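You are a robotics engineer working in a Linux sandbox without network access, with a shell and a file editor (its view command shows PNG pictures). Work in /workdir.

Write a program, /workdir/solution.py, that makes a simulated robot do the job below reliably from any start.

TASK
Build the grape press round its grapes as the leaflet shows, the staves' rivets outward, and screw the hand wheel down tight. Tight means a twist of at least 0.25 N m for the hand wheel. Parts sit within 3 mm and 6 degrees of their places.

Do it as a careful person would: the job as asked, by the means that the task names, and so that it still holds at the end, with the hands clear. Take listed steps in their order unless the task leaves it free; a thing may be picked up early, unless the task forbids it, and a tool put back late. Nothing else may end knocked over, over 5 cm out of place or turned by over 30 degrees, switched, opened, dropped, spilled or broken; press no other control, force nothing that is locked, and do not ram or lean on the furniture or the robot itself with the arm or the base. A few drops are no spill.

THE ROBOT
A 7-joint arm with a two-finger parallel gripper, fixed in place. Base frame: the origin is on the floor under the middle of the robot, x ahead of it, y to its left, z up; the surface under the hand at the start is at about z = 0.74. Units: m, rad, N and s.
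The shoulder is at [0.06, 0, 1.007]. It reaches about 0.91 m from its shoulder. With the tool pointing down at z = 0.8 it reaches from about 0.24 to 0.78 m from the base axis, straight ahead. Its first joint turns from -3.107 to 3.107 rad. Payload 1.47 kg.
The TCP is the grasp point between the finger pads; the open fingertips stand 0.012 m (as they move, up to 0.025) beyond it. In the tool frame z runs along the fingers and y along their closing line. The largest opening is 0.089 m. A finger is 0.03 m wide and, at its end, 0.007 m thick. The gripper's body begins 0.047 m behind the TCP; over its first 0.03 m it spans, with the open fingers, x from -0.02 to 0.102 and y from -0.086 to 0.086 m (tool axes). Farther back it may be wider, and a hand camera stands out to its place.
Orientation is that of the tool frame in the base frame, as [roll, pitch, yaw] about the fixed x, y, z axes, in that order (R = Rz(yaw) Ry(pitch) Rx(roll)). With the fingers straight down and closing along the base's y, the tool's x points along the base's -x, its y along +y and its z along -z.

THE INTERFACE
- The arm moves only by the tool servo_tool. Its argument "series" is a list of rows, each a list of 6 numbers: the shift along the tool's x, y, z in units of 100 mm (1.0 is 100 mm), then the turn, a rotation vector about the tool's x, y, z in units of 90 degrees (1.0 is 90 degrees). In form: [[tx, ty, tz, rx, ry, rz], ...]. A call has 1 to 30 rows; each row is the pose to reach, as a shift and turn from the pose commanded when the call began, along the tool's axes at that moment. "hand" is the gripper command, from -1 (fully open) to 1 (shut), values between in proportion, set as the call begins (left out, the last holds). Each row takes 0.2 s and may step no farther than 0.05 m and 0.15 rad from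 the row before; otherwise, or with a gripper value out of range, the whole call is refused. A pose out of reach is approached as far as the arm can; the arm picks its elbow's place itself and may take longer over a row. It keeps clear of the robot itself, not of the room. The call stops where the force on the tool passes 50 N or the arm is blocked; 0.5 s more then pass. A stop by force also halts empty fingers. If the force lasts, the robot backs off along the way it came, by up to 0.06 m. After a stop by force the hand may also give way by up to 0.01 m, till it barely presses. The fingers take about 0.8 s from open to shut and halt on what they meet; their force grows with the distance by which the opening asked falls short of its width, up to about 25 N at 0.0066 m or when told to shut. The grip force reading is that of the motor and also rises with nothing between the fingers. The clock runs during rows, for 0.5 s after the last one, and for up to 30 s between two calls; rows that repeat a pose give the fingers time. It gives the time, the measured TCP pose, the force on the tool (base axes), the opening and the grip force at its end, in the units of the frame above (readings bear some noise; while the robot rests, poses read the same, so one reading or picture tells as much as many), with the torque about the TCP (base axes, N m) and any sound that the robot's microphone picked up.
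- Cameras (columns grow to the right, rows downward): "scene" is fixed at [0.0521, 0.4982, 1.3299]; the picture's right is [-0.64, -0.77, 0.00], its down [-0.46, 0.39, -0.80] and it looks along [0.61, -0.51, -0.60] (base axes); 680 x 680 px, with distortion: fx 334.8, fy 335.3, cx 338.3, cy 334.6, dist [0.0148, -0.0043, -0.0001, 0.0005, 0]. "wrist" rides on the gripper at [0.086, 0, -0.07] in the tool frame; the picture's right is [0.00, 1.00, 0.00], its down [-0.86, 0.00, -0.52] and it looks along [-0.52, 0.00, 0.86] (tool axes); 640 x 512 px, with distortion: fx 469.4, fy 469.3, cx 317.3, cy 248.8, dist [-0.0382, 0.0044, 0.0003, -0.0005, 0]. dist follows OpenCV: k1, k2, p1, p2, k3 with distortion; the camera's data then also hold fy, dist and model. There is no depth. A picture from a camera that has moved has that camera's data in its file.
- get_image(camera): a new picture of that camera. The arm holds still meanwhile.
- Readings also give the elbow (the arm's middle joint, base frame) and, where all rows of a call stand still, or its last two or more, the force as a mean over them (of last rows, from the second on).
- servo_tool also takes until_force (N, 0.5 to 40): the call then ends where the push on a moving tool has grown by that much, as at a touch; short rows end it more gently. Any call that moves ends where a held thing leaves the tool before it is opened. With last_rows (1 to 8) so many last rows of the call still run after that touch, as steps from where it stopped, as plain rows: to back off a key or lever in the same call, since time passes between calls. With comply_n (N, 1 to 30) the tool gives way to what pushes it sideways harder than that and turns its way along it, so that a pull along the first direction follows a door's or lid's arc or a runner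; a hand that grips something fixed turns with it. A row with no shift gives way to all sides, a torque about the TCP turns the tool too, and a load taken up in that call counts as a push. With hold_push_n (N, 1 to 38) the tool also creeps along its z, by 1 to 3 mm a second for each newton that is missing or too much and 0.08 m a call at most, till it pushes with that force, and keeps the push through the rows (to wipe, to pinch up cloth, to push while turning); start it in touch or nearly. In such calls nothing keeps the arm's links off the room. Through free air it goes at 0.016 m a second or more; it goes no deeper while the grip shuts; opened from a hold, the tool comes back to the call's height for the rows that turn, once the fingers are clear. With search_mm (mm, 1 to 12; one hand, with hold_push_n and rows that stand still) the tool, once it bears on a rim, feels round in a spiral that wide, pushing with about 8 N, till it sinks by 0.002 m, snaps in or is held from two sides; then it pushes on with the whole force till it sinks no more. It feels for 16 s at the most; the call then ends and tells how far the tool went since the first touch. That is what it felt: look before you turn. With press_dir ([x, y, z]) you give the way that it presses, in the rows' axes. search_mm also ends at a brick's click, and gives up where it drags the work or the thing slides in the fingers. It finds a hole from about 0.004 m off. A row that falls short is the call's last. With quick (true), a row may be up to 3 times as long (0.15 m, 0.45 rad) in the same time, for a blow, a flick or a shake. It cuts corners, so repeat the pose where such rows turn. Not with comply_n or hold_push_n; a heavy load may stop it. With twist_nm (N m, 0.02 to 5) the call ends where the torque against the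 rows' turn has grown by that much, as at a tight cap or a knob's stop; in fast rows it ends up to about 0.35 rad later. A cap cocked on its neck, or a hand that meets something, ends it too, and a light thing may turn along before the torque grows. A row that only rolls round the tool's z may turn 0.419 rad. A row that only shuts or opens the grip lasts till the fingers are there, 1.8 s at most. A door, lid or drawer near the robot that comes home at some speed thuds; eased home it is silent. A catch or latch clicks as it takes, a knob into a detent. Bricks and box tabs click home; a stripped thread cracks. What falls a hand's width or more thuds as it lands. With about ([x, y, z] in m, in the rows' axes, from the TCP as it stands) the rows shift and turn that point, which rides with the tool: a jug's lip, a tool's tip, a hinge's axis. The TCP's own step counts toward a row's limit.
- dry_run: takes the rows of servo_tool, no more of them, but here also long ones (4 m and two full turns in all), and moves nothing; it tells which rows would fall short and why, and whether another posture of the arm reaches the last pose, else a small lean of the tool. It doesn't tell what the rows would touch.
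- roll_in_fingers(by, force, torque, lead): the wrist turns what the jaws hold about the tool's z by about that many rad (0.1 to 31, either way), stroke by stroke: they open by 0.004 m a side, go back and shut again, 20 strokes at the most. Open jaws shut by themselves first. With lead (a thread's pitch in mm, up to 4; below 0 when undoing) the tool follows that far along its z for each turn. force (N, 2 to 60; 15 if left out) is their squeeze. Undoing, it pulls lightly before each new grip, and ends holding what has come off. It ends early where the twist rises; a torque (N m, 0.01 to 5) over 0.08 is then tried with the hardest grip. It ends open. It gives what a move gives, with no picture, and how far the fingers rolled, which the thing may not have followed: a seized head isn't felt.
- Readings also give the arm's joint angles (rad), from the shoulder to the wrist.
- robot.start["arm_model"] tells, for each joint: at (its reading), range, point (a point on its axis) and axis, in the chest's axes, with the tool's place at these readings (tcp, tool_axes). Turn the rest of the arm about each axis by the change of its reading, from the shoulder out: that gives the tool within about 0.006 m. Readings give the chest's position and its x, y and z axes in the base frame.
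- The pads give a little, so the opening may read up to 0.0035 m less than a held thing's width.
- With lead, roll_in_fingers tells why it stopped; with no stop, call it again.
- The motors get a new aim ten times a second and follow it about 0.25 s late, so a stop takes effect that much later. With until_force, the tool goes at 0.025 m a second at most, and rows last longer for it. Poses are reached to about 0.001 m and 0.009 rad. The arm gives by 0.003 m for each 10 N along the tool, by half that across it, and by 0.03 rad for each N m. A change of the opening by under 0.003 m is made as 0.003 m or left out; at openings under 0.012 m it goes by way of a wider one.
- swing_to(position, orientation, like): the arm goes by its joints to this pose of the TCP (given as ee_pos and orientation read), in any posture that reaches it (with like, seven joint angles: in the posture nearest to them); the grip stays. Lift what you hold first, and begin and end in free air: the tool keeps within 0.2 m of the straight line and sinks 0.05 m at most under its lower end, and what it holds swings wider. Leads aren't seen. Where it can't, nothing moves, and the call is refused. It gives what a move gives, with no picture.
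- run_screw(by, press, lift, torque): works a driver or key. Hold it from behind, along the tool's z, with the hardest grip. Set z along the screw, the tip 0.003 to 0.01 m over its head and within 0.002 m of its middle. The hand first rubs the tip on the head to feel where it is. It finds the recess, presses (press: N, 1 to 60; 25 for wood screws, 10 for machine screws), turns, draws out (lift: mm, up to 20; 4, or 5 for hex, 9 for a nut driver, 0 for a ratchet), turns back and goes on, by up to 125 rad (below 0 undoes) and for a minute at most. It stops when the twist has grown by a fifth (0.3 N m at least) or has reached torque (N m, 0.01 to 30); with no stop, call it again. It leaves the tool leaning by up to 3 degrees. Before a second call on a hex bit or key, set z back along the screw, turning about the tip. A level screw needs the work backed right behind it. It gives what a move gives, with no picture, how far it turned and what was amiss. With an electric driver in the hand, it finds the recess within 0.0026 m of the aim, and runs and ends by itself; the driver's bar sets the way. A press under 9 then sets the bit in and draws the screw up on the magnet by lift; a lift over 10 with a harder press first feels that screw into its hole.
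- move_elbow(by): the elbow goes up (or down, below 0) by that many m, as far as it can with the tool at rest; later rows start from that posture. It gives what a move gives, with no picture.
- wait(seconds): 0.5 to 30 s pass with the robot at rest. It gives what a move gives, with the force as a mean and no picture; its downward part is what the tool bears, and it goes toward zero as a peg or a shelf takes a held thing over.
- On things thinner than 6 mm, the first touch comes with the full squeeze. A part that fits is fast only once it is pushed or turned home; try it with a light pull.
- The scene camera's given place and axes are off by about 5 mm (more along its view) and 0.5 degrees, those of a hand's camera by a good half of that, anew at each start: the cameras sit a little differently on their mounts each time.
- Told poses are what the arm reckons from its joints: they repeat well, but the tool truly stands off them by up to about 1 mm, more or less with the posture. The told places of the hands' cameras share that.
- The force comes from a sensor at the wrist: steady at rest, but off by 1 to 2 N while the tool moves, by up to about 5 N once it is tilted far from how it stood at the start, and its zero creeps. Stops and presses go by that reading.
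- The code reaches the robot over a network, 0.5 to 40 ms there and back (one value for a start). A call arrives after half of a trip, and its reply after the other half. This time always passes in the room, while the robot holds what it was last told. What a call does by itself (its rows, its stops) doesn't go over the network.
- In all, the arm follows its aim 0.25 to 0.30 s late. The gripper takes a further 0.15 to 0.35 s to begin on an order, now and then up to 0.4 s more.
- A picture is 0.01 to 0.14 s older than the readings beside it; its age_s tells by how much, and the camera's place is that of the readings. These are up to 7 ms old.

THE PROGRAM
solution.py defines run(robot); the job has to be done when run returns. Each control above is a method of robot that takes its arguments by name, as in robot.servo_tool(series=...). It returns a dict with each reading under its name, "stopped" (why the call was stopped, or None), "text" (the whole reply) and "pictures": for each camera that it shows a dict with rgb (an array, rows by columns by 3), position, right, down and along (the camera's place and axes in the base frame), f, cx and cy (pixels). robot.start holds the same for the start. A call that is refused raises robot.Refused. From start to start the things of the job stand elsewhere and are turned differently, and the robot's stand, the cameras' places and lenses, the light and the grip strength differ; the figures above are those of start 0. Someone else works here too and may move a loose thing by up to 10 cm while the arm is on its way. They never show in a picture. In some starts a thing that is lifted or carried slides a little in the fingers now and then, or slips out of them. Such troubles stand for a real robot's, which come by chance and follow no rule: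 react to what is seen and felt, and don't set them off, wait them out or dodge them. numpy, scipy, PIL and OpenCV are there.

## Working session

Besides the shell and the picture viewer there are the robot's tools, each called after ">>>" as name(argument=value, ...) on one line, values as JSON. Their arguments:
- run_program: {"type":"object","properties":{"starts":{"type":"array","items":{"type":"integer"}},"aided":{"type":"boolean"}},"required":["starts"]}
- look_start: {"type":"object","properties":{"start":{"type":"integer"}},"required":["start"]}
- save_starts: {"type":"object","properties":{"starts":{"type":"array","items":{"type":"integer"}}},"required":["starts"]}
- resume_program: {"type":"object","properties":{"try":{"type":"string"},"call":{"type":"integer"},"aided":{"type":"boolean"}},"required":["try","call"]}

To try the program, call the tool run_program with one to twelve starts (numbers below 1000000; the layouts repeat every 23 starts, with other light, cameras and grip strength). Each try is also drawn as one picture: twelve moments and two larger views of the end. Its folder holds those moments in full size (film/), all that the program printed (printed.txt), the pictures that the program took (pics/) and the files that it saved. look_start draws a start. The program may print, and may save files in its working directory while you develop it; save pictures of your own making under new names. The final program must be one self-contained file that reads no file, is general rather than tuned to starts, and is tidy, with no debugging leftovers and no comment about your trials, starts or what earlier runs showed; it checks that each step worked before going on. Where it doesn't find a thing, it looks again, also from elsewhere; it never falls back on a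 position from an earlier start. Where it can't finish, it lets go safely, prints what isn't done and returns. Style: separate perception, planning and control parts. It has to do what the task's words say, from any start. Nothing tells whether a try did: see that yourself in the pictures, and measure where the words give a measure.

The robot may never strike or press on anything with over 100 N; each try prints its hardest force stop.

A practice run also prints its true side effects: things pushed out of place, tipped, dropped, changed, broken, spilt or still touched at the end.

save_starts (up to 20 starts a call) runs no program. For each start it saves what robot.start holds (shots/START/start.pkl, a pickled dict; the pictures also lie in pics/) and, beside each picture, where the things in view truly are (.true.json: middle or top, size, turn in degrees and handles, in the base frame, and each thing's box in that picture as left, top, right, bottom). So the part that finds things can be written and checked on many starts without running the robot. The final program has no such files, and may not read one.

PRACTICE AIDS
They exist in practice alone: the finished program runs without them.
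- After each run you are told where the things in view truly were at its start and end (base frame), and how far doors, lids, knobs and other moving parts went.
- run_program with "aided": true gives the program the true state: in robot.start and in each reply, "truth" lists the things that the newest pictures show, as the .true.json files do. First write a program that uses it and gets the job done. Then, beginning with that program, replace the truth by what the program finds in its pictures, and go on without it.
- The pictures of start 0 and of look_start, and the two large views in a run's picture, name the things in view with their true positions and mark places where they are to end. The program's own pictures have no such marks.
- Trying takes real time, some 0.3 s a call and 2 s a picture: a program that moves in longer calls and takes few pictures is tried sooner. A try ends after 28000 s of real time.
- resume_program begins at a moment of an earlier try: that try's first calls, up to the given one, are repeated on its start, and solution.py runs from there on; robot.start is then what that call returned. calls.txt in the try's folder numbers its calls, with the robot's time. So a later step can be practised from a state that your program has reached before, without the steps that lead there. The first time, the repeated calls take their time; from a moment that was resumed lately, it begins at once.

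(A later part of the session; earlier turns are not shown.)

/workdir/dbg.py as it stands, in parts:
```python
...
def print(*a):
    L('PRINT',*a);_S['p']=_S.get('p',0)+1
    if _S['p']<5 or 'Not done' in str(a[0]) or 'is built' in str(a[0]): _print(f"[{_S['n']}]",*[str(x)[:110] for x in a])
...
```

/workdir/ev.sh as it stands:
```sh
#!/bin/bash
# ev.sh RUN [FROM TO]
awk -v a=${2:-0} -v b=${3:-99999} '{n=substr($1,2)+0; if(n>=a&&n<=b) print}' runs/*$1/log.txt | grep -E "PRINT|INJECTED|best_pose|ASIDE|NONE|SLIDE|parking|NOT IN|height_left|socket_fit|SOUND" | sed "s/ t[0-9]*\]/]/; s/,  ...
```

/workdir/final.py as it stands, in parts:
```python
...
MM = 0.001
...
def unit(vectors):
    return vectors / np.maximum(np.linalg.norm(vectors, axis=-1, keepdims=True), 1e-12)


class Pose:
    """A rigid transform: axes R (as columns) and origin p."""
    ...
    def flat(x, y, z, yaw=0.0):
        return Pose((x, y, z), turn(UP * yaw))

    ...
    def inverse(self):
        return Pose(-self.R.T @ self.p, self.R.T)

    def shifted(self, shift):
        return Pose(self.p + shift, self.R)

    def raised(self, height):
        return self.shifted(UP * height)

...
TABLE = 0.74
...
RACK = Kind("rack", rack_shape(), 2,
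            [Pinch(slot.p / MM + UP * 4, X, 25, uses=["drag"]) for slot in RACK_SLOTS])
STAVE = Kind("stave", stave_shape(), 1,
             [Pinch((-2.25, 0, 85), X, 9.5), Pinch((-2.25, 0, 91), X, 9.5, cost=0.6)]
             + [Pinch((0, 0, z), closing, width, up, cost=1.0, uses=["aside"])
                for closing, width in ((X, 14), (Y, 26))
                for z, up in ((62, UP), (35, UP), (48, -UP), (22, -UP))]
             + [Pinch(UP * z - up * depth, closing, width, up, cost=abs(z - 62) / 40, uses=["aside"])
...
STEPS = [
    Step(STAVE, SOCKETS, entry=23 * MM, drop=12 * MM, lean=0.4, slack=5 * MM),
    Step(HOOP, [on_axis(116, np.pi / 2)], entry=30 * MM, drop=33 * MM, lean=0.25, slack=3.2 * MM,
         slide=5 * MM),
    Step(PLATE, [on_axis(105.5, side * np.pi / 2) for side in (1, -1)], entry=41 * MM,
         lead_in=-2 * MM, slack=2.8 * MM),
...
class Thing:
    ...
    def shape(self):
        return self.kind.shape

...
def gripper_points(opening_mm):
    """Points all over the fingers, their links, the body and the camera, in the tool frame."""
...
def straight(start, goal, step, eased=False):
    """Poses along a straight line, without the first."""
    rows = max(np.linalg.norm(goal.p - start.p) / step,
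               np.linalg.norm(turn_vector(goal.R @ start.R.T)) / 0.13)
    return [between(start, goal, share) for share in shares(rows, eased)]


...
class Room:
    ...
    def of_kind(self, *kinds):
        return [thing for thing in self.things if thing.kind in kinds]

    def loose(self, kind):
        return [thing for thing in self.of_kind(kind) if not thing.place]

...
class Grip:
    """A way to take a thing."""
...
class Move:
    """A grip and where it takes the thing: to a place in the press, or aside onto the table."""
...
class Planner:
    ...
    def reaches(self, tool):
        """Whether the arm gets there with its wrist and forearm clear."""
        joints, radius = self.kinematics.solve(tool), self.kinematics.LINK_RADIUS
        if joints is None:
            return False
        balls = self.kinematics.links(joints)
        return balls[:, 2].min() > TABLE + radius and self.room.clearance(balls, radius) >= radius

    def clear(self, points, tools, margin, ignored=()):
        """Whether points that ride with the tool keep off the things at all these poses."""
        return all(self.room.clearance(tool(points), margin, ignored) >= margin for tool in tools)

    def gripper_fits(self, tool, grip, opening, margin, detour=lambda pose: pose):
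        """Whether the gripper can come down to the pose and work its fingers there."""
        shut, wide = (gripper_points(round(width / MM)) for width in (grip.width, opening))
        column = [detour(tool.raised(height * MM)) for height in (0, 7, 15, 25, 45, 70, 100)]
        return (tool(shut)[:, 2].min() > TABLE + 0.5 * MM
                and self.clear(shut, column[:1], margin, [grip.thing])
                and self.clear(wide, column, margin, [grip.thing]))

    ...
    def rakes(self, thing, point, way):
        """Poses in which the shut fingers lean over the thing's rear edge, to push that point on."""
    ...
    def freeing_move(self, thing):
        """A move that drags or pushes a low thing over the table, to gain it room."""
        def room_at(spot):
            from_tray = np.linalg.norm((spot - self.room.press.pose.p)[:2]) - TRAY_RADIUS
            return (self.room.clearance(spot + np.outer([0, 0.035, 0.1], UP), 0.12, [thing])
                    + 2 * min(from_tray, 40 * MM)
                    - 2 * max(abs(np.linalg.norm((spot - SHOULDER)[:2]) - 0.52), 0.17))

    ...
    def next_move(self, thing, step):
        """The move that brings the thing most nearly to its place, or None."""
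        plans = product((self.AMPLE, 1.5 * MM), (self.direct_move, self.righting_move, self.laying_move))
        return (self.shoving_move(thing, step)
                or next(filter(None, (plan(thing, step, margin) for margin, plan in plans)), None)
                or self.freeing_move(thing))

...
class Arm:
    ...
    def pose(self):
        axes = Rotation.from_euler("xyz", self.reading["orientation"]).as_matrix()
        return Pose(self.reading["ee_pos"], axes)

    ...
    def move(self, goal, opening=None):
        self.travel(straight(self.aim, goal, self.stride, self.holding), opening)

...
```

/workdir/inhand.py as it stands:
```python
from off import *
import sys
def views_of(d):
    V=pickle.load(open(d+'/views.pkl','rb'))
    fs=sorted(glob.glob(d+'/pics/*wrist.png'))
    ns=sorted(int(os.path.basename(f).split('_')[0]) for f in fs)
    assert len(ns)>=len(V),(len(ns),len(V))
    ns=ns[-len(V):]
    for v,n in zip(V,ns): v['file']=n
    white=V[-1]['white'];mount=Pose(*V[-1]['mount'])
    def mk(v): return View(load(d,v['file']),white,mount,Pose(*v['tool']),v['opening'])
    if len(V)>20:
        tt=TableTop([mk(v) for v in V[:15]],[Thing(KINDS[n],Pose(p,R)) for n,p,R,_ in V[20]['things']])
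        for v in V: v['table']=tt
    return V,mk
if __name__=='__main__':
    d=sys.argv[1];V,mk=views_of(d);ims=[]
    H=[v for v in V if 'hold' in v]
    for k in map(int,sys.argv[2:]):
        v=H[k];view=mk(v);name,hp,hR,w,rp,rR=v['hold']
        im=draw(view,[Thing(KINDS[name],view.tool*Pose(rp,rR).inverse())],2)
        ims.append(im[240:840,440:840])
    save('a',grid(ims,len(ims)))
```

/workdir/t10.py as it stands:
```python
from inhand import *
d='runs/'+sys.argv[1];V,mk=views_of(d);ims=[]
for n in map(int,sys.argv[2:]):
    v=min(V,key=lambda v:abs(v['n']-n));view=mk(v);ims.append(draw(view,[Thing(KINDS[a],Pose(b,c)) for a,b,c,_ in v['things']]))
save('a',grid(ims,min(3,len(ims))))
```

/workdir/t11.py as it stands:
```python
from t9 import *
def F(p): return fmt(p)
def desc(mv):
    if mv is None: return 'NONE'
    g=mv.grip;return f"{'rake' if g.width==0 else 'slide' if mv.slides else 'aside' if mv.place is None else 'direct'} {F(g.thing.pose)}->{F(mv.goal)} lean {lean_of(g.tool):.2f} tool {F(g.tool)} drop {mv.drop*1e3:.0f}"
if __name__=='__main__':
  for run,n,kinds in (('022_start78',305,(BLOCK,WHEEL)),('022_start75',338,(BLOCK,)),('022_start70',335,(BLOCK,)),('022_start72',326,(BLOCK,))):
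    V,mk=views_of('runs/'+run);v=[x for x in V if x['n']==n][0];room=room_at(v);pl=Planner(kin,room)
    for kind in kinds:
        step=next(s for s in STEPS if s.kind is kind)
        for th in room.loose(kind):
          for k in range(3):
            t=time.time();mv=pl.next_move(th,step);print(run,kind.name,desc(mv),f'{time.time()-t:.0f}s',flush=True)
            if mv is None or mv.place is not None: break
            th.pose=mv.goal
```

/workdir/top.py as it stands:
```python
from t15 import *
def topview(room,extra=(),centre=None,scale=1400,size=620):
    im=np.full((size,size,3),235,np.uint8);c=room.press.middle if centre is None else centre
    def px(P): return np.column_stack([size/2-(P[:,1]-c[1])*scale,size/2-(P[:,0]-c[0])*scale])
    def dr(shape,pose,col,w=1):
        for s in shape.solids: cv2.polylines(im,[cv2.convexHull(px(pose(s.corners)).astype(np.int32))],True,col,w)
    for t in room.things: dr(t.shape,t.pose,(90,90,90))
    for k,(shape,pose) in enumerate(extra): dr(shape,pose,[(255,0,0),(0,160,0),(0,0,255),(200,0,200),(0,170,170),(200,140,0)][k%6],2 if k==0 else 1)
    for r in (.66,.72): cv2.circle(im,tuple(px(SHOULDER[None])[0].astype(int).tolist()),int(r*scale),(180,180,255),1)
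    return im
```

>>> run_program(starts=[159,160,162,164,173,174,175,176], aided=true)

```text
start 159: the program ran to its end; ended at 1247 s after 585 calls; force stops 0; side effects: none; picture: runs/035_start159/film.png
truly, at the start (base frame, m): oak stave middle [0.649, 0.321, 0.807], turned 100.0 degrees; oak stave middle [0.658, 0.272, 0.807], turned 100.0 degrees; oak stave middle [0.667, 0.222, 0.807], turned 100.0 degrees; oak stave middle [0.706, 0.331, 0.807], turned 100.0 degrees; oak stave middle [0.715, 0.282, 0.807], turned 100.0 degrees; oak stave middle [0.724, 0.233, 0.807], turned 100.0 degrees; oak stave middle [0.609, -0.136, 0.807], turned -90.0 degrees; oak stave middle [0.61, -0.186, 0.807], turned -90.0 degrees; oak stave middle [0.61, -0.236, 0.807], turned -90.0 degrees; oak stave middle [0.667, -0.136, 0.807], turned -90.0 degrees; oak stave middle [0.668, -0.186, 0.807], turned -90.0 degrees; oak stave middle [0.668, -0.236, 0.807], turned -90.0 degrees; press hoop middle [0.49, 0.274, 0.748], turned 71.0 degrees; half plate middle [0.455, -0.127, 0.758], turned 154.0 degrees; dark block middle [0.783, -0.307, 0.752], turned 89.0 degrees; half plate middle [0.428, -0.27, 0.758], turned 102.0 degrees
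truly, at the end (base frame, m): oak stave middle [0.635, 0.06, 0.831], turned 60.0 degrees; oak stave middle [0.565, 0.061, 0.831], turned 120.0 degrees; oak stave middle [0.6, 0.07, 0.831], turned 90.0 degrees; oak stave middle [0.669, 0.0, 0.831], turned 0.0 degrees; oak stave middle [0.66, 0.035, 0.831], turned 30.0 degrees; oak stave middle [0.54, 0.035, 0.831], turned 150.0 degrees; oak stave middle [0.6, -0.069, 0.831], turned -90.0 degrees; oak stave middle [0.565, -0.06, 0.831], turned -120.0 degrees; oak stave middle [0.635, -0.06, 0.831], turned -60.0 degrees; oak stave middle [0.54, -0.035, 0.831], turned -150.0 degrees; oak stave middle [0.66, -0.035, 0.831], turned -30.0 degrees; oak stave middle [0.531, 0.0, 0.831], turned -180.0 degrees; press hoop middle [0.6, 0.001, 0.864], turned 90.0 degrees; half plate middle [0.601, 0.03, 0.864], turned 90.0 degrees; dark block middle [0.576, 0.0, 0.874], turned 90.0 degrees; half plate middle [0.6, -0.03, 0.864], turned -90.0 degrees
[585] The press is built and tight.

start 160: the program ran to its end; ended at 1132 s after 535 calls; force stops 0; side effects: none; picture: runs/035_start160/film.png
truly, at the start (base frame, m): oak stave middle [0.583, 0.24, 0.807], turned 100.0 degrees; oak stave middle [0.591, 0.19, 0.807], turned 100.0 degrees; oak stave middle [0.599, 0.141, 0.807], turned 100.0 degrees; oak stave middle [0.64, 0.249, 0.807], turned 100.0 degrees; oak stave middle [0.648, 0.2, 0.807], turned 100.0 degrees; oak stave middle [0.656, 0.151, 0.807], turned 100.0 degrees; oak stave middle [0.572, -0.145, 0.807], turned -82.0 degrees; oak stave middle [0.579, -0.194, 0.807], turned -82.0 degrees; oak stave middle [0.586, -0.244, 0.807], turned -82.0 degrees; oak stave middle [0.63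, -0.137, 0.807], turned -82.0 degrees; oak stave middle [0.637, -0.187, 0.807], turned -82.0 degrees; oak stave middle [0.643, -0.236, 0.807], turned -82.0 degrees; press hoop middle [0.416, 0.251, 0.748], turned -171.0 degrees; half plate middle [0.363, -0.109, 0.758], turned 11.0 degrees; dark block middle [0.569, -0.49, 0.752], turned -39.0 degrees; half plate middle [0.508, -0.322, 0.758], turned -83.0 degrees
truly, at the end (base frame, m): oak stave middle [0.515, 0.06, 0.831], turned 121.0 degrees; oak stave middle [0.55, 0.07, 0.831], turned 90.0 degrees; oak stave middle [0.605, 0.089, 0.747], turned 160.0 degrees; oak stave middle [0.61, 0.035, 0.831], turned 30.0 degrees; oak stave middle [0.49, 0.035, 0.831], turned 150.0 degrees; oak stave middle [0.585, 0.06, 0.831], turned 60.0 degrees; oak stave middle [0.55, -0.069, 0.831], turned -89.0 degrees; oak stave middle [0.52, -0.053, 0.85], turned -117.0 degrees; oak stave middle [0.585, -0.059, 0.831], turned -60.0 degrees; oak stave middle [0.49, -0.034, 0.831], turned -150.0 degrees; oak stave middle [0.61, -0.034, 0.831], turned -30.0 degrees; oak stave middle [0.481, 0.0, 0.831], turned -180.0 degrees; press hoop middle [0.416, 0.251, 0.748], turned -171.0 degrees; half plate middle [0.363, -0.109, 0.758], turned 11.0 degrees; dark block middle [0.569, -0.49, 0.752], turned -39.0 degrees; half plate middle [0.508, -0.322, 0.758], turned -83.0 degrees
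[295] stave: no grip was found
[313] stave: no grip was found
[334] stave: no grip was found
[352] stave: no grip was found
[535] Not done: stave, hoop, half plate, dark block, cross block, washer, hand wheel.

start 162: the program ran to its end; ended at 1103 s after 496 calls; force stops 0; side effects: none; picture: runs/035_start162/film.png
truly, at the start (base frame, m): oak stave middle [0.616, 0.283, 0.807], turned 87.0 degrees; oak stave middle [0.613, 0.234, 0.807], turned 87.0 degrees; oak stave middle [0.61, 0.184, 0.807], turned 87.0 degrees; oak stave middle [0.674, 0.28, 0.807], turned 87.0 degrees; oak stave middle [0.671, 0.23, 0.807], turned 87.0 degrees; oak stave middle [0.668, 0.18, 0.807], turned 87.0 degrees; oak stave middle [0.642, -0.196, 0.807], turned -76.0 degrees; oak stave middle [0.654, -0.245, 0.807], turned -76.0 degrees; oak stave middle [0.667, -0.293, 0.807], turned -76.0 degrees; oak stave middle [0.698, -0.182, 0.807], turned -76.0 degrees; oak stave middle [0.711, -0.23, 0.807], turned -76.0 degrees; oak stave middle [0.723, -0.279, 0.807], turned -76.0 degrees; press hoop middle [0.459, 0.271, 0.748], turned -80.0 degrees; half plate middle [0.437, -0.11, 0.758], turned -129.0 degrees; dark block middle [0.56, -0.235, 0.752], turned 134.0 degrees; half plate middle [0.422, -0.274, 0.758], turned -60.0 degrees
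truly, at the end (base frame, m): oak stave middle [0.635, 0.06, 0.831], turned 60.0 degrees; oak stave middle [0.565, 0.061, 0.831], turned 120.0 degrees; oak stave middle [0.6, 0.07, 0.831], turned 91.0 degrees; oak stave middle [0.669, 0.0, 0.831], turned 0.0 degrees; oak stave middle [0.661, 0.035, 0.831], turned 30.0 degrees; oak stave middle [0.54, 0.035, 0.831], turned 151.0 degrees; oak stave middle [0.6, -0.069, 0.831], turned -90.0 degrees; oak stave middle [0.566, -0.06, 0.831], turned -120.0 degrees; oak stave middle [0.54, -0.035, 0.831], turned -149.0 degrees; oak stave middle [0.635, -0.059, 0.831], turned -61.0 degrees; oak stave middle [0.66, -0.034, 0.831], turned -30.0 degrees; oak stave middle [0.531, 0.0, 0.831], turned -180.0 degrees; press hoop middle [0.6, 0.001, 0.864], turned -91.0 degrees; half plate middle [0.6, -0.031, 0.864], turned -90.0 degrees; dark block middle [0.625, 0.001, 0.874], turned 90.0 degrees; half plate middle [0.6, 0.031, 0.864], turned 90.0 degrees
[170] stave: it sits askew in the fingers
[496] The press is built and tight.

start 164: the program ran to its end; ended at 1200 s after 557 calls; force stops 0; side effects: none; picture: runs/035_start164/film.png
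truly, at the start (base frame, m): oak stave middle [0.583, 0.214, 0.807], turned 64.0 degrees; oak stave middle [0.561, 0.169, 0.807], turned 64.0 degrees; oak stave middle [0.539, 0.124, 0.807], turned 64.0 degrees; oak stave middle [0.635, 0.188, 0.807], turned 64.0 degrees; oak stave middle [0.613, 0.143, 0.807], turned 64.0 degrees; oak stave middle [0.591, 0.098, 0.807], turned 64.0 degrees; oak stave middle [0.53, -0.225, 0.807], turned -70.0 degrees; oak stave middle [0.547, -0.272, 0.807], turned -70.0 degrees; oak stave middle [0.564, -0.32, 0.807], turned -70.0 degrees; oak stave middle [0.585, -0.206, 0.807], turned -70.0 degrees; oak stave middle [0.602, -0.253, 0.807], turned -70.0 degrees; oak stave middle [0.619, -0.3, 0.807], turned -70.0 degrees; press hoop middle [0.328, 0.227, 0.748], turned -99.0 degrees; half plate middle [0.345, -0.133, 0.758], turned 130.0 degrees; dark block middle [0.301, -0.332, 0.752], turned -122.0 degrees; half plate middle [0.407, -0.325, 0.758], turned 175.0 degrees
truly, at the end (base frame, m): oak stave middle [0.535, 0.01, 0.831], turned 60.0 degrees; oak stave middle [0.466, 0.01, 0.831], turned 120.0 degrees; oak stave middle [0.5, 0.02, 0.831], turned 90.0 degrees; oak stave middle [0.44, -0.015, 0.831], turned 150.0 degrees; oak stave middle [0.56, -0.016, 0.831], turned 29.0 degrees; oak stave middle [0.466, -0.11, 0.831], turned -120.0 degrees; oak stave middle [0.5, -0.12, 0.831], turned -90.0 degrees; oak stave middle [0.534, -0.109, 0.831], turned -60.0 degrees; oak stave middle [0.56, -0.084, 0.831], turned -30.0 degrees; oak stave middle [0.44, -0.085, 0.831], turned -150.0 degrees; oak stave middle [0.43, -0.05, 0.831], turned 179.0 degrees; oak stave middle [0.569, -0.05, 0.831], turned 0.0 degrees;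 press hoop middle [0.499, -0.049, 0.864], turned -92.0 degrees; half plate middle [0.5, -0.019, 0.864], turned 90.0 degrees; dark block middle [0.477, -0.05, 0.874], turned -90.0 degrees; half plate middle [0.5, -0.08, 0.864], turned -90.0 degrees
[410] half plate: the fingers closed to 0 mm
[557] The press is built and tight.

start 173: the program ran to its end; ended at 1036 s after 464 calls; force stops 0; side effects: none; picture: runs/035_start173/film.png
truly, at the start (base frame, m): oak stave middle [0.639, 0.224, 0.807], turned 63.0 degrees; oak stave middle [0.616, 0.179, 0.807], turned 63.0 degrees; oak stave middle [0.594, 0.135, 0.807], turned 63.0 degrees; oak stave middle [0.691, 0.197, 0.807], turned 63.0 degrees; oak stave middle [0.668, 0.153, 0.807], turned 63.0 degrees; oak stave middle [0.645, 0.108, 0.807], turned 63.0 degrees; oak stave middle [0.597, -0.227, 0.807], turned -63.0 degrees; oak stave middle [0.619, -0.272, 0.807], turned -63.0 degrees; oak stave middle [0.641, -0.317, 0.807], turned -63.0 degrees; oak stave middle [0.649, -0.201, 0.807], turned -63.0 degrees; oak stave middle [0.671, -0.246, 0.807], turned -63.0 degrees; oak stave middle [0.693, -0.291, 0.807], turned -63.0 degrees; press hoop middle [0.392, 0.161, 0.748], turned 79.0 degrees; half plate middle [0.397, -0.111, 0.758], turned -104.0 degrees; dark block middle [0.563, -0.418, 0.752], turned -85.0 degrees; half plate middle [0.435, -0.275, 0.758], turned -141.0 degrees
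truly, at the end (base frame, m): oak stave middle [0.49, 0.035, 0.831], turned 150.0 degrees; oak stave middle [0.515, 0.06, 0.831], turned 120.0 degrees; oak stave middle [0.55, 0.069, 0.831], turned 90.0 degrees; oak stave middle [0.481, 0.0, 0.831], turned 180.0 degrees; oak stave middle [0.61, 0.035, 0.831], turned 30.0 degrees; oak stave middle [0.585, 0.06, 0.831], turned 60.0 degrees; oak stave middle [0.55, -0.069, 0.831], turned -90.0 degrees; oak stave middle [0.585, -0.06, 0.831], turned -60.0 degrees; oak stave middle [0.61, -0.034, 0.831], turned -31.0 degrees; oak stave middle [0.515, -0.06, 0.831], turned -120.0 degrees; oak stave middle [0.49, -0.035, 0.831], turned -150.0 degrees; oak stave middle [0.619, 0.001, 0.831], turned 0.0 degrees; press hoop middle [0.551, 0.001, 0.864], turned 86.0 degrees; half plate middle [0.55, -0.03, 0.864], turned -90.0 degrees; dark block middle [0.525, 0.0, 0.874], turned 89.0 degrees; half plate middle [0.55, 0.031, 0.864], turned 91.0 degrees
[464] The press is built and tight.

start 174: the program ran to its end; ended at 1215 s after 574 calls; force stops 0; side effects: none; picture: runs/035_start174/film.png
truly, at the start (base frame, m): oak stave middle [0.603, 0.339, 0.807], turned 72.0 degrees; oak stave middle [0.588, 0.291, 0.807], turned 72.0 degrees; oak stave middle [0.573, 0.244, 0.807], turned 72.0 degrees; oak stave middle [0.659, 0.321, 0.807], turned 72.0 degrees; oak stave middle [0.643, 0.274, 0.807], turned 72.0 degrees; oak stave middle [0.628, 0.226, 0.807], turned 72.0 degrees; oak stave middle [0.621, -0.094, 0.807], turned -94.0 degrees; oak stave middle [0.617, -0.144, 0.807], turned -94.0 degrees; oak stave middle [0.614, -0.194, 0.807], turned -94.0 degrees; oak stave middle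 [0.679, -0.098, 0.807], turned -94.0 degrees; oak stave middle [0.675, -0.148, 0.807], turned -94.0 degrees; oak stave middle [0.672, -0.198, 0.807], turned -94.0 degrees; press hoop middle [0.419, 0.312, 0.748], turned -170.0 degrees; half plate middle [0.41, -0.007, 0.758], turned 148.0 degrees; dark block middle [0.67, -0.336, 0.752], turned 43.0 degrees; half plate middle [0.464, -0.201, 0.758], turned 85.0 degrees
truly, at the end (base frame, m): oak stave middle [0.489, 0.085, 0.831], turned 150.0 degrees; oak stave middle [0.515, 0.111, 0.831], turned 120.0 degrees; oak stave middle [0.55, 0.12, 0.831], turned 90.0 degrees; oak stave middle [0.481, 0.051, 0.831], turned -180.0 degrees; oak stave middle [0.611, 0.085, 0.831], turned 30.0 degrees; oak stave middle [0.585, 0.11, 0.831], turned 60.0 degrees; oak stave middle [0.55, -0.02, 0.831], turned -90.0 degrees; oak stave middle [0.515, -0.01, 0.831], turned -120.0 degrees; oak stave middle [0.585, -0.01, 0.831], turned -60.0 degrees; oak stave middle [0.61, 0.016, 0.831], turned -30.0 degrees; oak stave middle [0.49, 0.015, 0.831], turned -150.0 degrees; oak stave middle [0.619, 0.051, 0.831], turned 0.0 degrees; press hoop middle [0.55, 0.05, 0.864], turned 91.0 degrees; half plate middle [0.55, 0.02, 0.864], turned -90.0 degrees; dark block middle [0.575, 0.051, 0.874], turned 90.0 degrees; half plate middle [0.55, 0.081, 0.864], turned 89.0 degrees
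[391] dark block: the fingers closed to 0 mm
[407] dark block: the part left the fingers
[456] dark block: the part left the fingers
[574] The press is built and tight.

start 175: the program ran to its end; ended at 1157 s after 532 calls; force stops 0; side effects: none; picture: runs/035_start175/film.png
truly, at the start (base frame, m): oak stave middle [0.543, 0.348, 0.807], turned 106.0 degrees; oak stave middle [0.556, 0.299, 0.807], turned 106.0 degrees; oak stave middle [0.57, 0.251, 0.807], turned 106.0 degrees; oak stave middle [0.599, 0.363, 0.807], turned 106.0 degrees; oak stave middle [0.612, 0.315, 0.807], turned 106.0 degrees; oak stave middle [0.626, 0.267, 0.807], turned 106.0 degrees; oak stave middle [0.559, -0.142, 0.807], turned -56.0 degrees; oak stave middle [0.587, -0.184, 0.807], turned -56.0 degrees; oak stave middle [0.615, -0.226, 0.807], turned -56.0 degrees; oak stave middle [0.607, -0.11, 0.807], turned -56.0 degrees; oak stave middle [0.635, -0.152, 0.807], turned -56.0 degrees; oak stave middle [0.663, -0.193, 0.807], turned -56.0 degrees; press hoop middle [0.371, 0.288, 0.748], turned 58.0 degrees; half plate middle [0.396, 0.005, 0.758], turned 119.0 degrees; dark block middle [0.462, -0.386, 0.752], turned -5.0 degrees; half plate middle [0.384, -0.167, 0.758], turned 80.0 degrees
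truly, at the end (base frame, m): oak stave middle [0.585, 0.11, 0.831], turned 60.0 degrees; oak stave middle [0.515, 0.111, 0.831], turned 120.0 degrees; oak stave middle [0.55, 0.12, 0.831], turned 91.0 degrees; oak stave middle [0.481, 0.05, 0.831], turned -180.0 degrees; oak stave middle [0.61, 0.085, 0.831], turned 30.0 degrees; oak stave middle [0.489, 0.085, 0.831], turned 150.0 degrees; oak stave middle [0.55, -0.019, 0.831], turned -90.0 degrees; oak stave middle [0.515, -0.01, 0.831], turned -120.0 degrees; oak stave middle [0.49, 0.015, 0.831], turned -150.0 degrees; oak stave middle [0.585, -0.01, 0.831], turned -60.0 degrees; oak stave middle [0.61, 0.015, 0.831], turned -30.0 degrees; oak stave middle [0.619, 0.05, 0.831], turned 0.0 degrees; press hoop middle [0.549, 0.052, 0.864], turned 88.0 degrees; half plate middle [0.551, 0.08, 0.864], turned 89.0 degrees; dark block middle [0.575, 0.049, 0.874], turned 90.0 degrees; half plate middle [0.551, 0.02, 0.864], turned -90.0 degrees
[363] hoop: the fingers met something on their way down
[532] The press is built and tight.

start 176: the program ran to its end; ended at 1181 s after 551 calls; force stops 0; side effects: none; picture: runs/035_start176/film.png
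truly, at the start (base frame, m): oak stave middle [0.543, 0.244, 0.807], turned 112.0 degrees; oak stave middle [0.561, 0.198, 0.807], turned 112.0 degrees; oak stave middle [0.58, 0.151, 0.807], turned 112.0 degrees; oak stave middle [0.597, 0.266, 0.807], turned 112.0 degrees; oak stave middle [0.615, 0.219, 0.807], turned 112.0 degrees; oak stave middle [0.634, 0.173, 0.807], turned 112.0 degrees; oak stave middle [0.444, -0.189, 0.807], turned -90.0 degrees; oak stave middle [0.444, -0.239, 0.807], turned -90.0 degrees; oak stave middle [0.444, -0.289, 0.807], turned -90.0 degrees; oak stave middle [0.502, -0.189, 0.807], turned -90.0 degrees; oak stave middle [0.502, -0.239, 0.807], turned -90.0 degrees; oak stave middle [0.502, -0.289, 0.807], turned -90.0 degrees; press hoop middle [0.345, 0.288, 0.748], turned 144.0 degrees; half plate middle [0.318, -0.041, 0.758], turned -27.0 degrees; dark block middle [0.485, -0.346, 0.752], turned 0.0 degrees; half plate middle [0.321, -0.228, 0.758], turned -87.0 degrees
truly, at the end (base frame, m): oak stave middle [0.535, 0.061, 0.831], turned 60.0 degrees; oak stave middle [0.465, 0.06, 0.831], turned 120.0 degrees; oak stave middle [0.44, 0.035, 0.831], turned 149.0 degrees; oak stave middle [0.43, 0.0, 0.831], turned -180.0 degrees; oak stave middle [0.56, 0.034, 0.831], turned 30.0 degrees; oak stave middle [0.569, 0.0, 0.831], turned 0.0 degrees; oak stave middle [0.5, -0.069, 0.831], turned -90.0 degrees; oak stave middle [0.465, -0.06, 0.831], turned -120.0 degrees; oak stave middle [0.535, -0.06, 0.831], turned -60.0 degrees; oak stave middle [0.5, 0.07, 0.831], turned 90.0 degrees; oak stave middle [0.44, -0.035, 0.831], turned -150.0 degrees; oak stave middle [0.56, -0.034, 0.831], turned -30.0 degrees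; press hoop middle [0.5, 0.001, 0.864], turned 89.0 degrees; half plate middle [0.501, -0.03, 0.864], turned -89.0 degrees; dark block middle [0.525, 0.001, 0.874], turned 91.0 degrees; half plate middle [0.5, 0.031, 0.864], turned 90.0 degrees
[551] The press is built and tight.
```

```bash
cd /workdir; ./ev.sh 035_start160 | head -40; python3 t10.py 035_start160 127 298 301 531; for s in 159 164 175; do ./ev.sh 035_start$s; done
```

```text
[62] INJECTED RIM (7,0)
[77] INJECTED RIM (-4,6)
[127] best_pose stave (554.0,108.6,7.0,49.3,t90.0) | T d[-1.1,-1.3,0.0] yaw 126.0 tilt 90
[127] note_place stave NOT IN PLACE
[127] stave NONE
[268] clearing_move rack (619.2,194.0,0.0,99.1) ASIDE (632.3,226.4,0.0,99.1)
[271] stave NONE
[271] clearing_move rack (619.6,192.8,0.0,99.4) ASIDE (632.8,225.2,0.0,99.4)
[277] stave NONE
[277] clearing_move stave (554.0,108.6,7.0,49.3,t90.0) ASIDE NONE
[295] best_pose stave (553.7,108.3,7.0,-73.7,t90.0) | T d[-0.4,-1.6,0.0] yaw 160.0 tilt 90
[295] note_place stave NOT IN PLACE
[295] PRINT stave: no grip was found
[295] stave NONE
[295] clearing_move stave (553.7,108.3,7.0,-73.7,t90.0) ASIDE NONE
[313] best_pose stave (554.2,108.3,7.0,-84.6,t90.0) | T d[0.1,-1.6,0.0] yaw 160.0 tilt 90
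[313] note_place stave NOT IN PLACE
[313] PRINT stave: no grip was found
[313] stave NONE
[313] clearing_move stave (554.2,108.3,7.0,-84.6,t90.0) ASIDE NONE
[334] best_pose stave (554.0,108.4,7.0,-56.6,t90.0) | T d[-0.1,-1.6,0.0] yaw 160.0 tilt 90
[334] note_place stave NOT IN PLACE
[334] PRINT stave: no grip was found
[334] stave NONE
[334] clearing_move stave (554.0,108.4,7.0,-56.6,t90.0) ASIDE NONE
[352] best_pose stave (554.2,108.3,7.0,-2.5,t90.0) | T d[0.1,-1.3,0.0] yaw 160.0 tilt 90
[352] note_place stave NOT IN PLACE
[352] PRINT stave: no grip was found
[352] stave NONE
[352] clearing_move stave (554.2,108.3,7.0,-2.5,t90.0) ASIDE NONE
[373] best_pose stave (554.2,108.3,7.0,-74.7,t90.0) | T d[-0.1,-1.9,0.0] yaw 160.0 tilt 90
[373] note_place stave NOT IN PLACE
[373] PRINT stave: no grip was found
[373] stave NONE
[373] clearing_move stave (554.2,108.3,7.0,-74.7,t90.0) ASIDE NONE
[391] best_pose stave (554.0,108.7,7.0,-77.2,t90.0) | T d[-0.1,-1.3,0.0] yaw 160.0 tilt 90
[391] note_place stave NOT IN PLACE
[391] PRINT stave: no grip was found
[391] stave NONE
[391] clearing_move stave (554.0,108.7,7.0,-77.2,t90.0) ASIDE NONE
[47] INJECTED RIM (7,0)
[126] INJECTED RIM (0,9)
[176] best_pose stave (570.9,147.7,13.0,112.6,t90.0) | T d[0.7,-0.1,0.0] yaw 113.0 tilt 90
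[176] note_place stave NOT IN PLACE
[176] stave from (570.9,147.7,13.0,112.6,t90.0) lean 0.00 roll 0.1 open 32 to (415.3,517.0,13.0,90.0,t90.0) ASIDE
[179] stave from (571.4,148.0,13.0,112.3,t90.0) lean 0.00 roll 0.1 open 32 to (415.3,517.0,13.0,90.0,t90.0) ASIDE
[191] stave from (415.3,517.0,13.0,90.0,t90.0) lean 0.38 roll 0.9 open 32 to (495.6,495.8,0.0,120.0) ASIDE
[194] stave from (415.6,516.8,13.0,90.2,t90.0) lean 0.38 roll 0.9 open 32 to (495.6,495.8,0.0,120.0) ASIDE
[338] socket_fit 0.14 (600.6,-68.9,36.0,-89.9)
[338] socket_fit 0.39 (635.1,-59.6,36.0,-59.9)
[338] socket_fit 0.38 (531.4,-0.1,36.0,-179.9)
[359] best_pose stave (602.2,-78.1,58.9,-85.2,t18.5) | T d[-0.6,0.4,1.1] yaw -85.0 tilt 19
[359] note_place stave NOT IN PLACE
[359] stave from (602.2,-78.1,58.9,-85.2,t18.5) lean 0.95 roll 0.3 open 28 to (529.7,-198.6,0.0,-120.0) ASIDE
[473] dark block from (783.2,-307.0,-0.0,89.8) lean 0.52 roll 0.8 open 54 to (561.5,-381.3,0.0,150.0) ASIDE
[476] dark block from (783.3,-307.2,-0.0,89.2) lean 0.52 roll 0.8 open 54 to (561.5,-381.3,0.0,150.0) ASIDE
[536] hand wheel from (617.5,477.9,0.0,15.0) lean 0.12 roll 0.0 open 70 to (564.8,425.2,0.0,30.0) ASIDE
[539] hand wheel from (617.1,476.3,-0.0,14.7) lean 0.12 roll 0.0 open 70 to (564.8,425.2,0.0,30.0) ASIDE
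[580] height_left left -0.6
[585] PRINT The press is built and tight.
[82] INJECTED RIM (0,9)
[144] best_pose stave (588.9,54.3,7.0,-73.0,t90.0) | T d[0.3,0.2,0.0] yaw 146.0 tilt 90
[144] note_place stave NOT IN PLACE
[144] stave from (588.9,54.3,7.0,-73.0,t90.0) lean 0.52 roll 2.5 open 44 to (597.1,329.3,0.0,-60.0) ASIDE
[150] stave from (588.5,53.8,7.0,-72.5,t90.0) lean 0.52 roll 2.5 open 44 to (597.1,329.3,0.0,-60.0) ASIDE
[320] socket_fit 0.14 (465.9,10.4,36.0,120.0)
[320] socket_fit 0.35 (534.9,10.3,36.0,60.0)
[338] best_pose stave (459.6,7.2,56.6,122.8,t28.8) | T d[-0.1,1.1,0.8] yaw 123.0 tilt 29
[338] note_place stave NOT IN PLACE
[372] socket_fit 0.34 (534.9,10.3,36.0,60.0)
[410] PRINT half plate: the fingers closed to 0 mm
[452] note_place dark block NOT IN PLACE
[459] dark block from (477.6,-48.8,121.5,89.6) lean 0.38 roll 0.0 open 0 to (475.2,-48.8,121.5,89.6) SLIDE
[462] dark block from (477.3,-49.2,121.5,90.0) lean 0.38 roll 0.2 open 0 to (475.4,-49.2,121.5,90.0) SLIDE
[466] dark block from (477.2,-49.1,121.5,89.4) lean 0.38 roll 2.6 open 0 to (475.1,-49.1,121.5,89.4) SLIDE
[472] note_place dark block NOT IN PLACE
[552] height_left left -0.6
[557] PRINT The press is built and tight.
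[52] INJECTED RIM (7,0)
[176] INJECTED RIM (-4,6)
[205] best_pose stave (492.1,77.3,58.4,150.0,t0.3) | T d[1.2,-0.5,0.4] yaw 150.0 tilt 0
[205] note_place stave NOT IN PLACE
[286] socket_fit 0.13 (550.5,-19.2,36.0,-90.0)
[286] socket_fit 0.40 (490.7,15.3,36.0,-150.0)
[307] best_pose stave (552.4,-30.4,60.1,-86.1,t20.9) | T d[0.2,0.3,1.5] yaw -86.0 tilt 21
[307] note_place stave NOT IN PLACE
[307] stave from (552.4,-30.4,60.1,-86.1,t20.9) lean 0.84 roll 0.2 open 16 to (520.4,-282.3,0.0,-120.0) ASIDE
[310] stave from (552.9,-29.9,60.1,-86.1,t20.9) lean 0.84 roll 0.2 open 16 to (520.4,-282.3,0.0,-120.0) ASIDE
[358] socket_fit 0.39 (490.7,15.3,36.0,-150.0)
[363] PRINT hoop: the fingers met something on their way down
[481] hand wheel from (792.1,232.2,0.0,26.1) lean 0.24 roll 0.0 open 70 to (690.5,195.0,0.0,30.0) ASIDE
[484] hand wheel from (791.2,232.1,0.0,25.8) lean 0.24 roll 0.0 open 70 to (690.5,195.0,0.0,30.0) ASIDE
[527] height_left left -0.7
[532] PRINT The press is built and tight.
```

View /workdir/v/a.png

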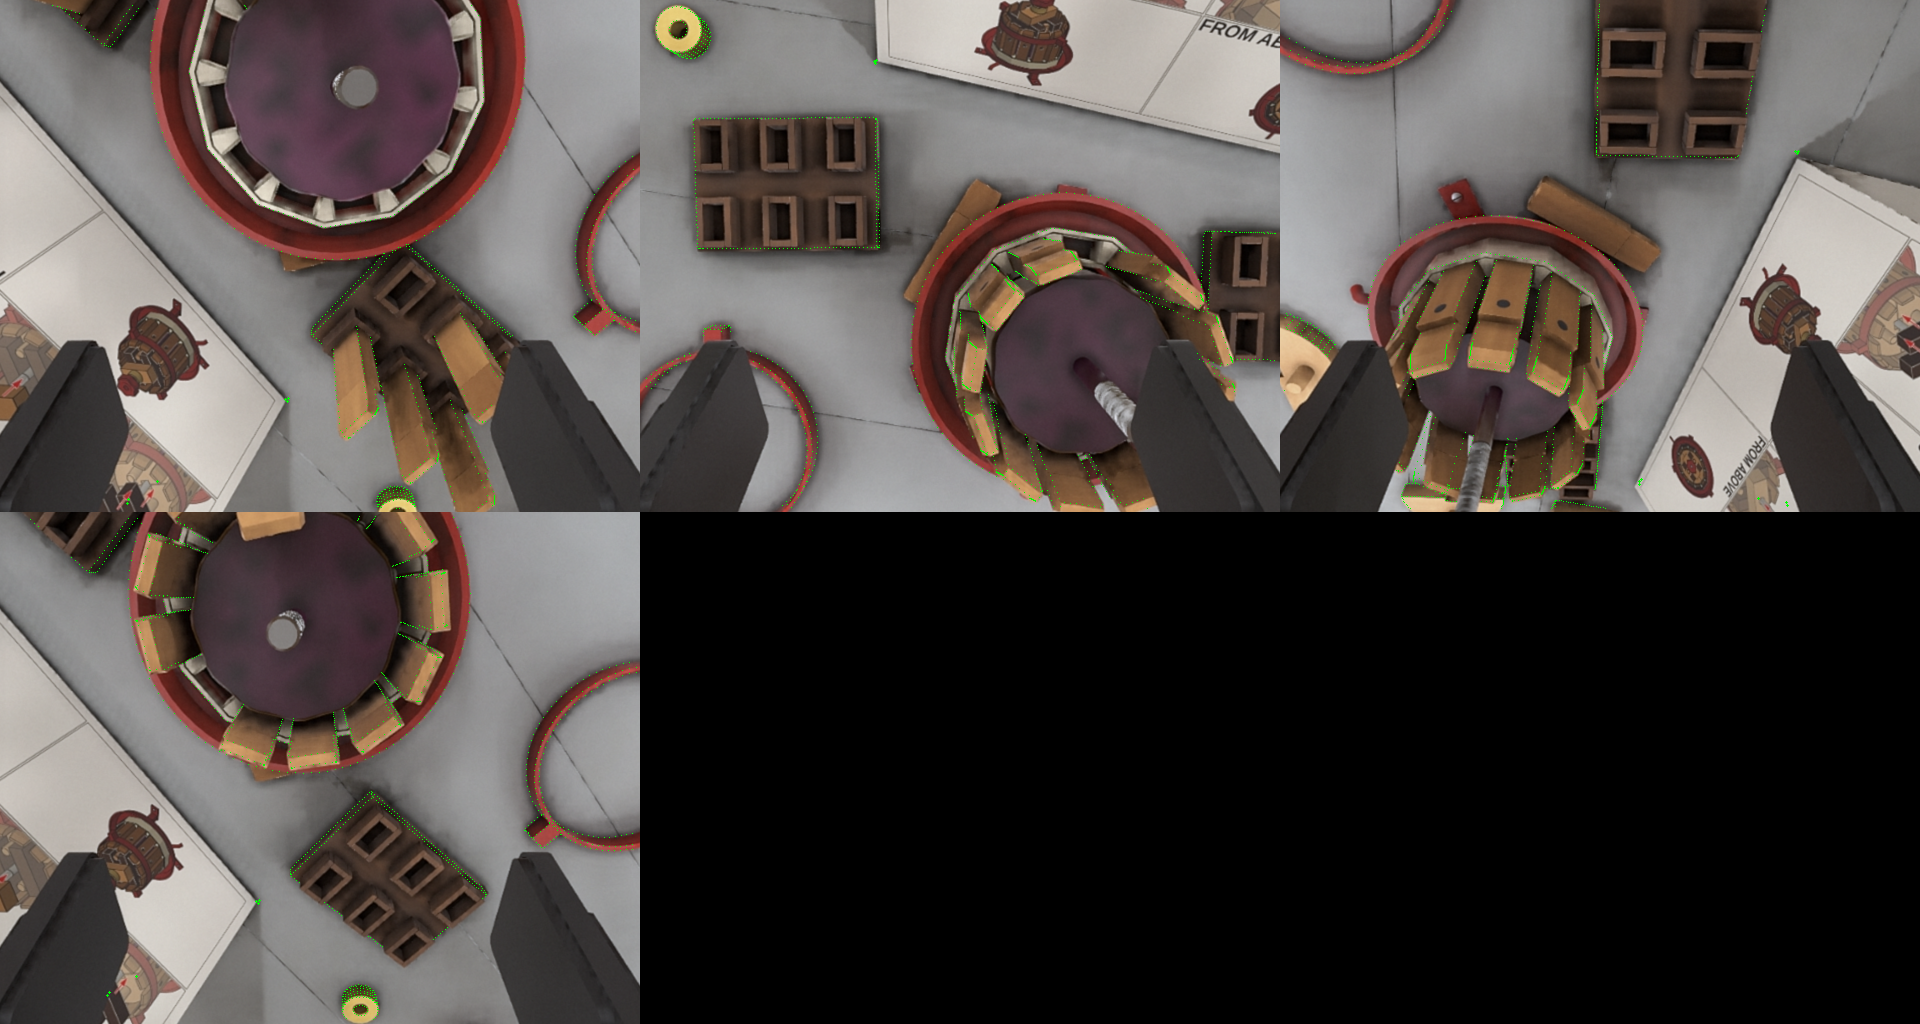

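```bash
cd /workdir; cat t20.py; cat > t29.py <<'E'
from t11 import *
V,mk=views_of('runs/035_start160');v=[x for x in V if x['n']>=318][0]
i=V.index(v)
for v in V:
    if v['n']>295 and sum(t[0]=='stave' for t in v['things'])==12: break
else:
    v=[x for x in V if x['n']==271][0]
print(v['n'])
room=room_at(v);pl=Planner(kin,room)
room.of_kind(RACK)[0].pose
for r in room.of_kind(RACK):
    if r.pose.p[1]>0: r.pose=Pose.flat(.6328,.2252,TABLE,np.radians(99.4))
th=room.loose(STAVE)[0];print(fmt(th.pose),th.pose.R.round(2),fmt(room.press.pose))
rm=Planner.raking_move
def r2(self,thing,point,goal,margin,place=None):
    shift=(goal(point)-thing.pose(point))*(1,1,0);n=[0,0,0,0,0]
    for contact in self.rakes(thing,thing.pose(point),unit(shift)):
        start=contact.shifted(-unit(shift)*(margin+1.5*MM));grip=Grip(thing,0.0,goal.inverse()*contact.shifted(shift),start);move=Move(grip,goal,place,slides=True);way=straight(start,move.tool,10*MM)
        n[0]+=1
        if not self.gripper_fits(start,grip,0.0,margin): continue
        n[1]+=1
        if not self.reaches(start.raised(self.LIFT)): continue
        n[2]+=1
        if not self.clear(gripper_points(0),way,margin,[thing]): continue
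        n[3]+=1
    print('rake',(point*1e3).round(),(shift*1e3).round(),n)
    return None
Planner.raking_move=r2
cs=Planner.can_slide
def c2(self,thing,goal):
    r=cs(self,thing,goal);print('slide',((goal(thing.shape.middle)-thing.middle)*1e3).round(),r);return r
Planner.can_slide=c2
print(desc(pl.freeing_move(th)))
E
OMP_NUM_THREADS=1 timeout 500 python3 t29.py
```

```text
from top import *
ims=[];trail=[]
seed=int(sys.argv[1]);N=int(sys.argv[2]);rng=np.random.default_rng(seed)
rooms={}
def base(s):
    if s not in rooms: V,mk=views_of(f'runs/025_start{s}');rooms[s]=[v for v in V if len(v['things'])>20][0]
    room=room_at(rooms[s]);room.things=[t for t in room.things if t.kind is not STAVE]
    for p in SOCKETS[:11]: room.add(STAVE,room.press.pose*p).place=p
    return room
def solve(room,th,n=5):
    pl=Planner(kin,room);out=[]
    for k in range(n):
        mv=pl.plan(STEPS[0],th)
        if mv is None: return False,out
        out.append(('rake' if mv.grip.width==0 else 'drag' if mv.slides else 'take')+('' if mv.grip.thing is th else ':'+mv.grip.thing.kind.name))
        if not mv.slides and mv.grip.thing is th: return True,out
        trail.append((mv.grip.thing.shape,mv.goal));mv.grip.thing.pose=mv.goal;mv.grip.thing.made_way=mv.grip.thing is not th
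    return False,out
only=[int(x) for x in sys.argv[3:]]
for i in range(N):
    s=rng.choice([86,87,88,89,90,91,92,93,94,95,96]);room=base(s)
    while True:
        rack=room.of_kind(RACK)[rng.integers(2)];d=rack.middle-room.press.middle
        a=np.arctan2(d[1],d[0])+rng.normal()*0.7;r=rng.uniform(.100,.135);up=STAVE.ups[rng.choice(4,p=(.35,.35,.15,.15))]
        pose=Pose.flat(*(room.press.pose.p+heading(a)*r),rng.uniform(0,7))*STAVE.resting(up)
        if room.clearance(pose(STAVE.shape.surface(3*MM)),0.01)>0: break
    if only and i not in only: continue
    t=time.time();trail[:]=[(STAVE.shape,pose)];th=room.add(STAVE,pose);ok,out=solve(room,th);alt=''
    if 0:
        th.pose=pose;room.things=[x for x in room.things if x.kind is not RACK];alt=solve(room,th)
    print(seed,i,s,f'r{r*1e3:.0f} a{np.degrees(a):.0f} rel{np.degrees(wrap(np.arctan2(pose.R[1,2],pose.R[0,2])-a,np.pi)):.0f}',up.round().astype(int).tolist(),ok,out,alt,f'{time.time()-t:.0f}s',flush=True)
    if only: ims.append(topview(room,trail))
if only: save('a',grid(ims,3))
493
(654.5,65.6,9.2,-79.7) [[ 0.02 -0.41 -0.91]
 [-0.09 -0.91  0.41]
 [-1.    0.07 -0.05]] (549.3,-0.8,-0.0,0.1)
slide [14. 32. -2.] True
slide [28. 64. -3.] False
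slide [ 8. 18. -1.] True
slide [ 64. -28.  -3.] True
slide [-64.  28.  -3.] True
slide [ 32. -14.  -2.] True
slide [18. -8. -1.] True
slide [ 0. -0.  0.] True
slide [ 0. -0.  0.] True
slide [0. 0. 0.] True
slide [0. 0. 0.] True
slide [-0.  0.  0.] True
slide [-0.  0.  0.] True
slide [-32.  14.  -2.] True
slide [-41.  57.  -3.] True
slide [14. 32. -2.] True
slide [28. 21. -2.] True
slide [-7. 70. -3.] False
slide [57. 41. -3.] True
slide [70.  7. -3.] True
slide [-4. 35. -2.] True
slide [28. 64. -3.] False
slide [35.  4. -2.] True
slide [16. 12. -1.] True
slide [ 8. 18. -1.] True
slide [ 64. -28.  -3.] True
slide [-21.  28.  -2.] True
slide [-2. 20. -1.] True
slide [20.  2. -1.] True
slide [-64.  28.  -3.] True
slide [ 32. -14.  -2.] True
slide [-12.  16.  -1.] True
slide [18. -8. -1.] True
slide [-32.  14.  -2.] True
rake [ 0.  0. 55.] [14. 32. -0.] [253, 0, 0, 0, 0]
rake [ 0.  0. 55.] [ 8. 18. -0.] [253, 0, 0, 0, 0]
rake [ 0.  0. 55.] [ 64. -28.  -0.] [215, 4, 3, 0, 0]
rake [ 0.  0. 55.] [-64.  28.  -0.] [306, 34, 30, 0, 0]
rake [ 0.  0. 55.] [ 32. -14.  -0.] [215, 4, 3, 0, 0]
rake [ 0.  0. 55.] [18. -8. -0.] [215, 4, 3, 0, 0]
rake [ 0.  0. 99.] [ -4. -19.   0.] [180, 14, 10, 0, 0]
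rake [ 0.  0. 11.] [ 4. 19.  0.] [243, 0, 0, 0, 0]
rake [ 0.  0. 99.] [ -3. -13.   0.] [183, 21, 12, 0, 0]
rake [ 0.  0. 11.] [ 3. 13.  0.] [250, 0, 0, 0, 0]
rake [ 0.  0. 99.] [12. 16.  0.] [218, 0, 0, 0, 0]
rake [ 0.  0. 11.] [-12. -16.   0.] [239, 74, 61, 0, 0]
rake [ 0.  0. 55.] [-32.  14.  -0.] [306, 34, 30, 3, 0]
NONE
```

```bash
cd /workdir; cat > t29.py <<'E'
from t11 import *
V,mk=views_of('runs/035_start160');v=[x for x in V if x['n']==271][0]
room=room_at(v);pl=Planner(kin,room)
for r in room.of_kind(RACK):
    if r.pose.p[1]>0: r.pose=Pose.flat(.6328,.2252,TABLE,np.radians(99.4))
th=room.loose(STAVE)[0];print(fmt(th.pose),th.pose.R.round(2),fmt(room.press.pose))
rm=Planner.raking_move
def r2(self,thing,point,goal,margin,place=None):
  shift=(goal(point)-thing.pose(point))*(1,1,0);out=[]
  for margin in (3*MM,1*MM):
    n=[0,0,0,0]
    for contact in self.rakes(thing,thing.pose(point),unit(shift)):
        start=contact.shifted(-unit(shift)*(margin+1.5*MM));grip=Grip(thing,0.0,goal.inverse()*contact.shifted(shift),start);move=Move(grip,goal,place,slides=True);way=straight(start,move.tool,10*MM)
        n[0]+=1
        if not self.gripper_fits(start,grip,0.0,margin): continue
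        n[1]+=1
        if not self.reaches(start.raised(self.LIFT)): continue
        n[2]+=1
        if not self.clear(gripper_points(0),way,margin,[thing]): continue
        n[3]+=1
    out.append(n)
  print('rake',(point*1e3).round(),(shift*1e3).round(),out)
Planner.raking_move=r2
print(desc(pl.freeing_move(th)))
Planner.raking_move=rm
p=th.pose
for s in (10,15,20,25,30,35,-10,-15,-20,-25,-30,-35):
    th.pose=p.shifted(p.R[:,2]*s*MM);print(s,desc(pl.next_move(th,STEPS[0])),flush=True)
E
OMP_NUM_THREADS=1 timeout 500 python3 t29.py
```

```text
(554.0,108.6,7.0,49.3) [[ 0.    0.38  0.92]
 [ 0.    0.92 -0.38]
 [-1.    0.    0.  ]] (549.3,-0.8,-0.0,0.1)
rake [ 0.  0. 55.] [13. 32.  0.] [[278, 0, 0, 0], [278, 0, 0, 0]]
rake [ 0.  0. 55.] [ 8. 18.  0.] [[278, 0, 0, 0], [278, 0, 0, 0]]
rake [ 0.  0. 55.] [ 65. -27.   0.] [[328, 8, 5, 0], [328, 11, 8, 0]]
rake [ 0.  0. 55.] [ 32. -13.   0.] [[328, 8, 5, 0], [328, 11, 8, 1]]
rake [ 0.  0. 55.] [-65.  27.   0.] [[319, 41, 34, 0], [319, 47, 37, 1]]
rake [ 0.  0. 55.] [18. -8.  0.] [[328, 8, 5, 0], [328, 11, 8, 3]]
rake [ 0.  0. 99.] [ 3. 19.  0.] [[245, 0, 0, 0], [245, 0, 0, 0]]
rake [ 0.  0. 11.] [ -3. -19.   0.] [[260, 44, 31, 0], [260, 53, 34, 0]]
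rake [ 0.  0. 99.] [ 3. 13.  0.] [[265, 0, 0, 0], [265, 0, 0, 0]]
rake [ 0.  0. 11.] [ -3. -13.   0.] [[266, 53, 37, 0], [266, 64, 44, 0]]
NONE
10 NONE
15 rake (567.9,102.9,7.0,49.3)->(563.8,78.7,7.0,75.1) lean 0.52 tool (672.4,45.5,40.3,-99.4) drop 0
20 rake (572.5,101.0,7.0,49.3)->(568.5,76.8,7.0,75.1) lean 0.52 tool (676.4,40.4,34.5,-99.4) drop 0
25 rake (577.1,99.1,7.0,49.3)->(573.1,74.9,7.0,75.1) lean 0.38 tool (680.7,36.1,34.1,-99.4) drop 0
30 rake (581.7,97.2,7.0,49.3)->(577.7,73.0,7.0,75.1) lean 0.52 tool (677.4,35.4,34.5,-99.4) drop 0
35 rake (586.4,95.3,7.0,49.3)->(582.5,79.4,7.0,66.5) lean 0.38 tool (679.7,31.4,34.1,-103.7) drop 0
-10 rake (544.7,112.4,7.0,49.3)->(563.2,104.8,7.0,49.3) lean 0.80 tool (543.8,140.3,33.7,-112.3) drop 0
-15 rake (540.1,114.3,7.0,49.3)->(507.7,127.6,7.0,49.3) lean 0.80 tool (655.7,93.0,33.7,-82.3) drop 0
-20 rake (535.5,116.2,7.0,49.3)->(567.9,102.9,7.0,49.3) lean 0.52 tool (527.7,141.2,34.5,97.7) drop 0
-25 rake (530.9,118.1,7.0,49.3)->(563.2,104.8,7.0,49.3) lean 0.80 tool (529.9,146.0,33.7,-112.3) drop 0
-30 rake (526.2,120.0,7.0,49.3)->(507.7,127.6,7.0,49.3) lean 0.80 tool (641.8,98.7,33.7,-82.3) drop 0
-35 NONE
```

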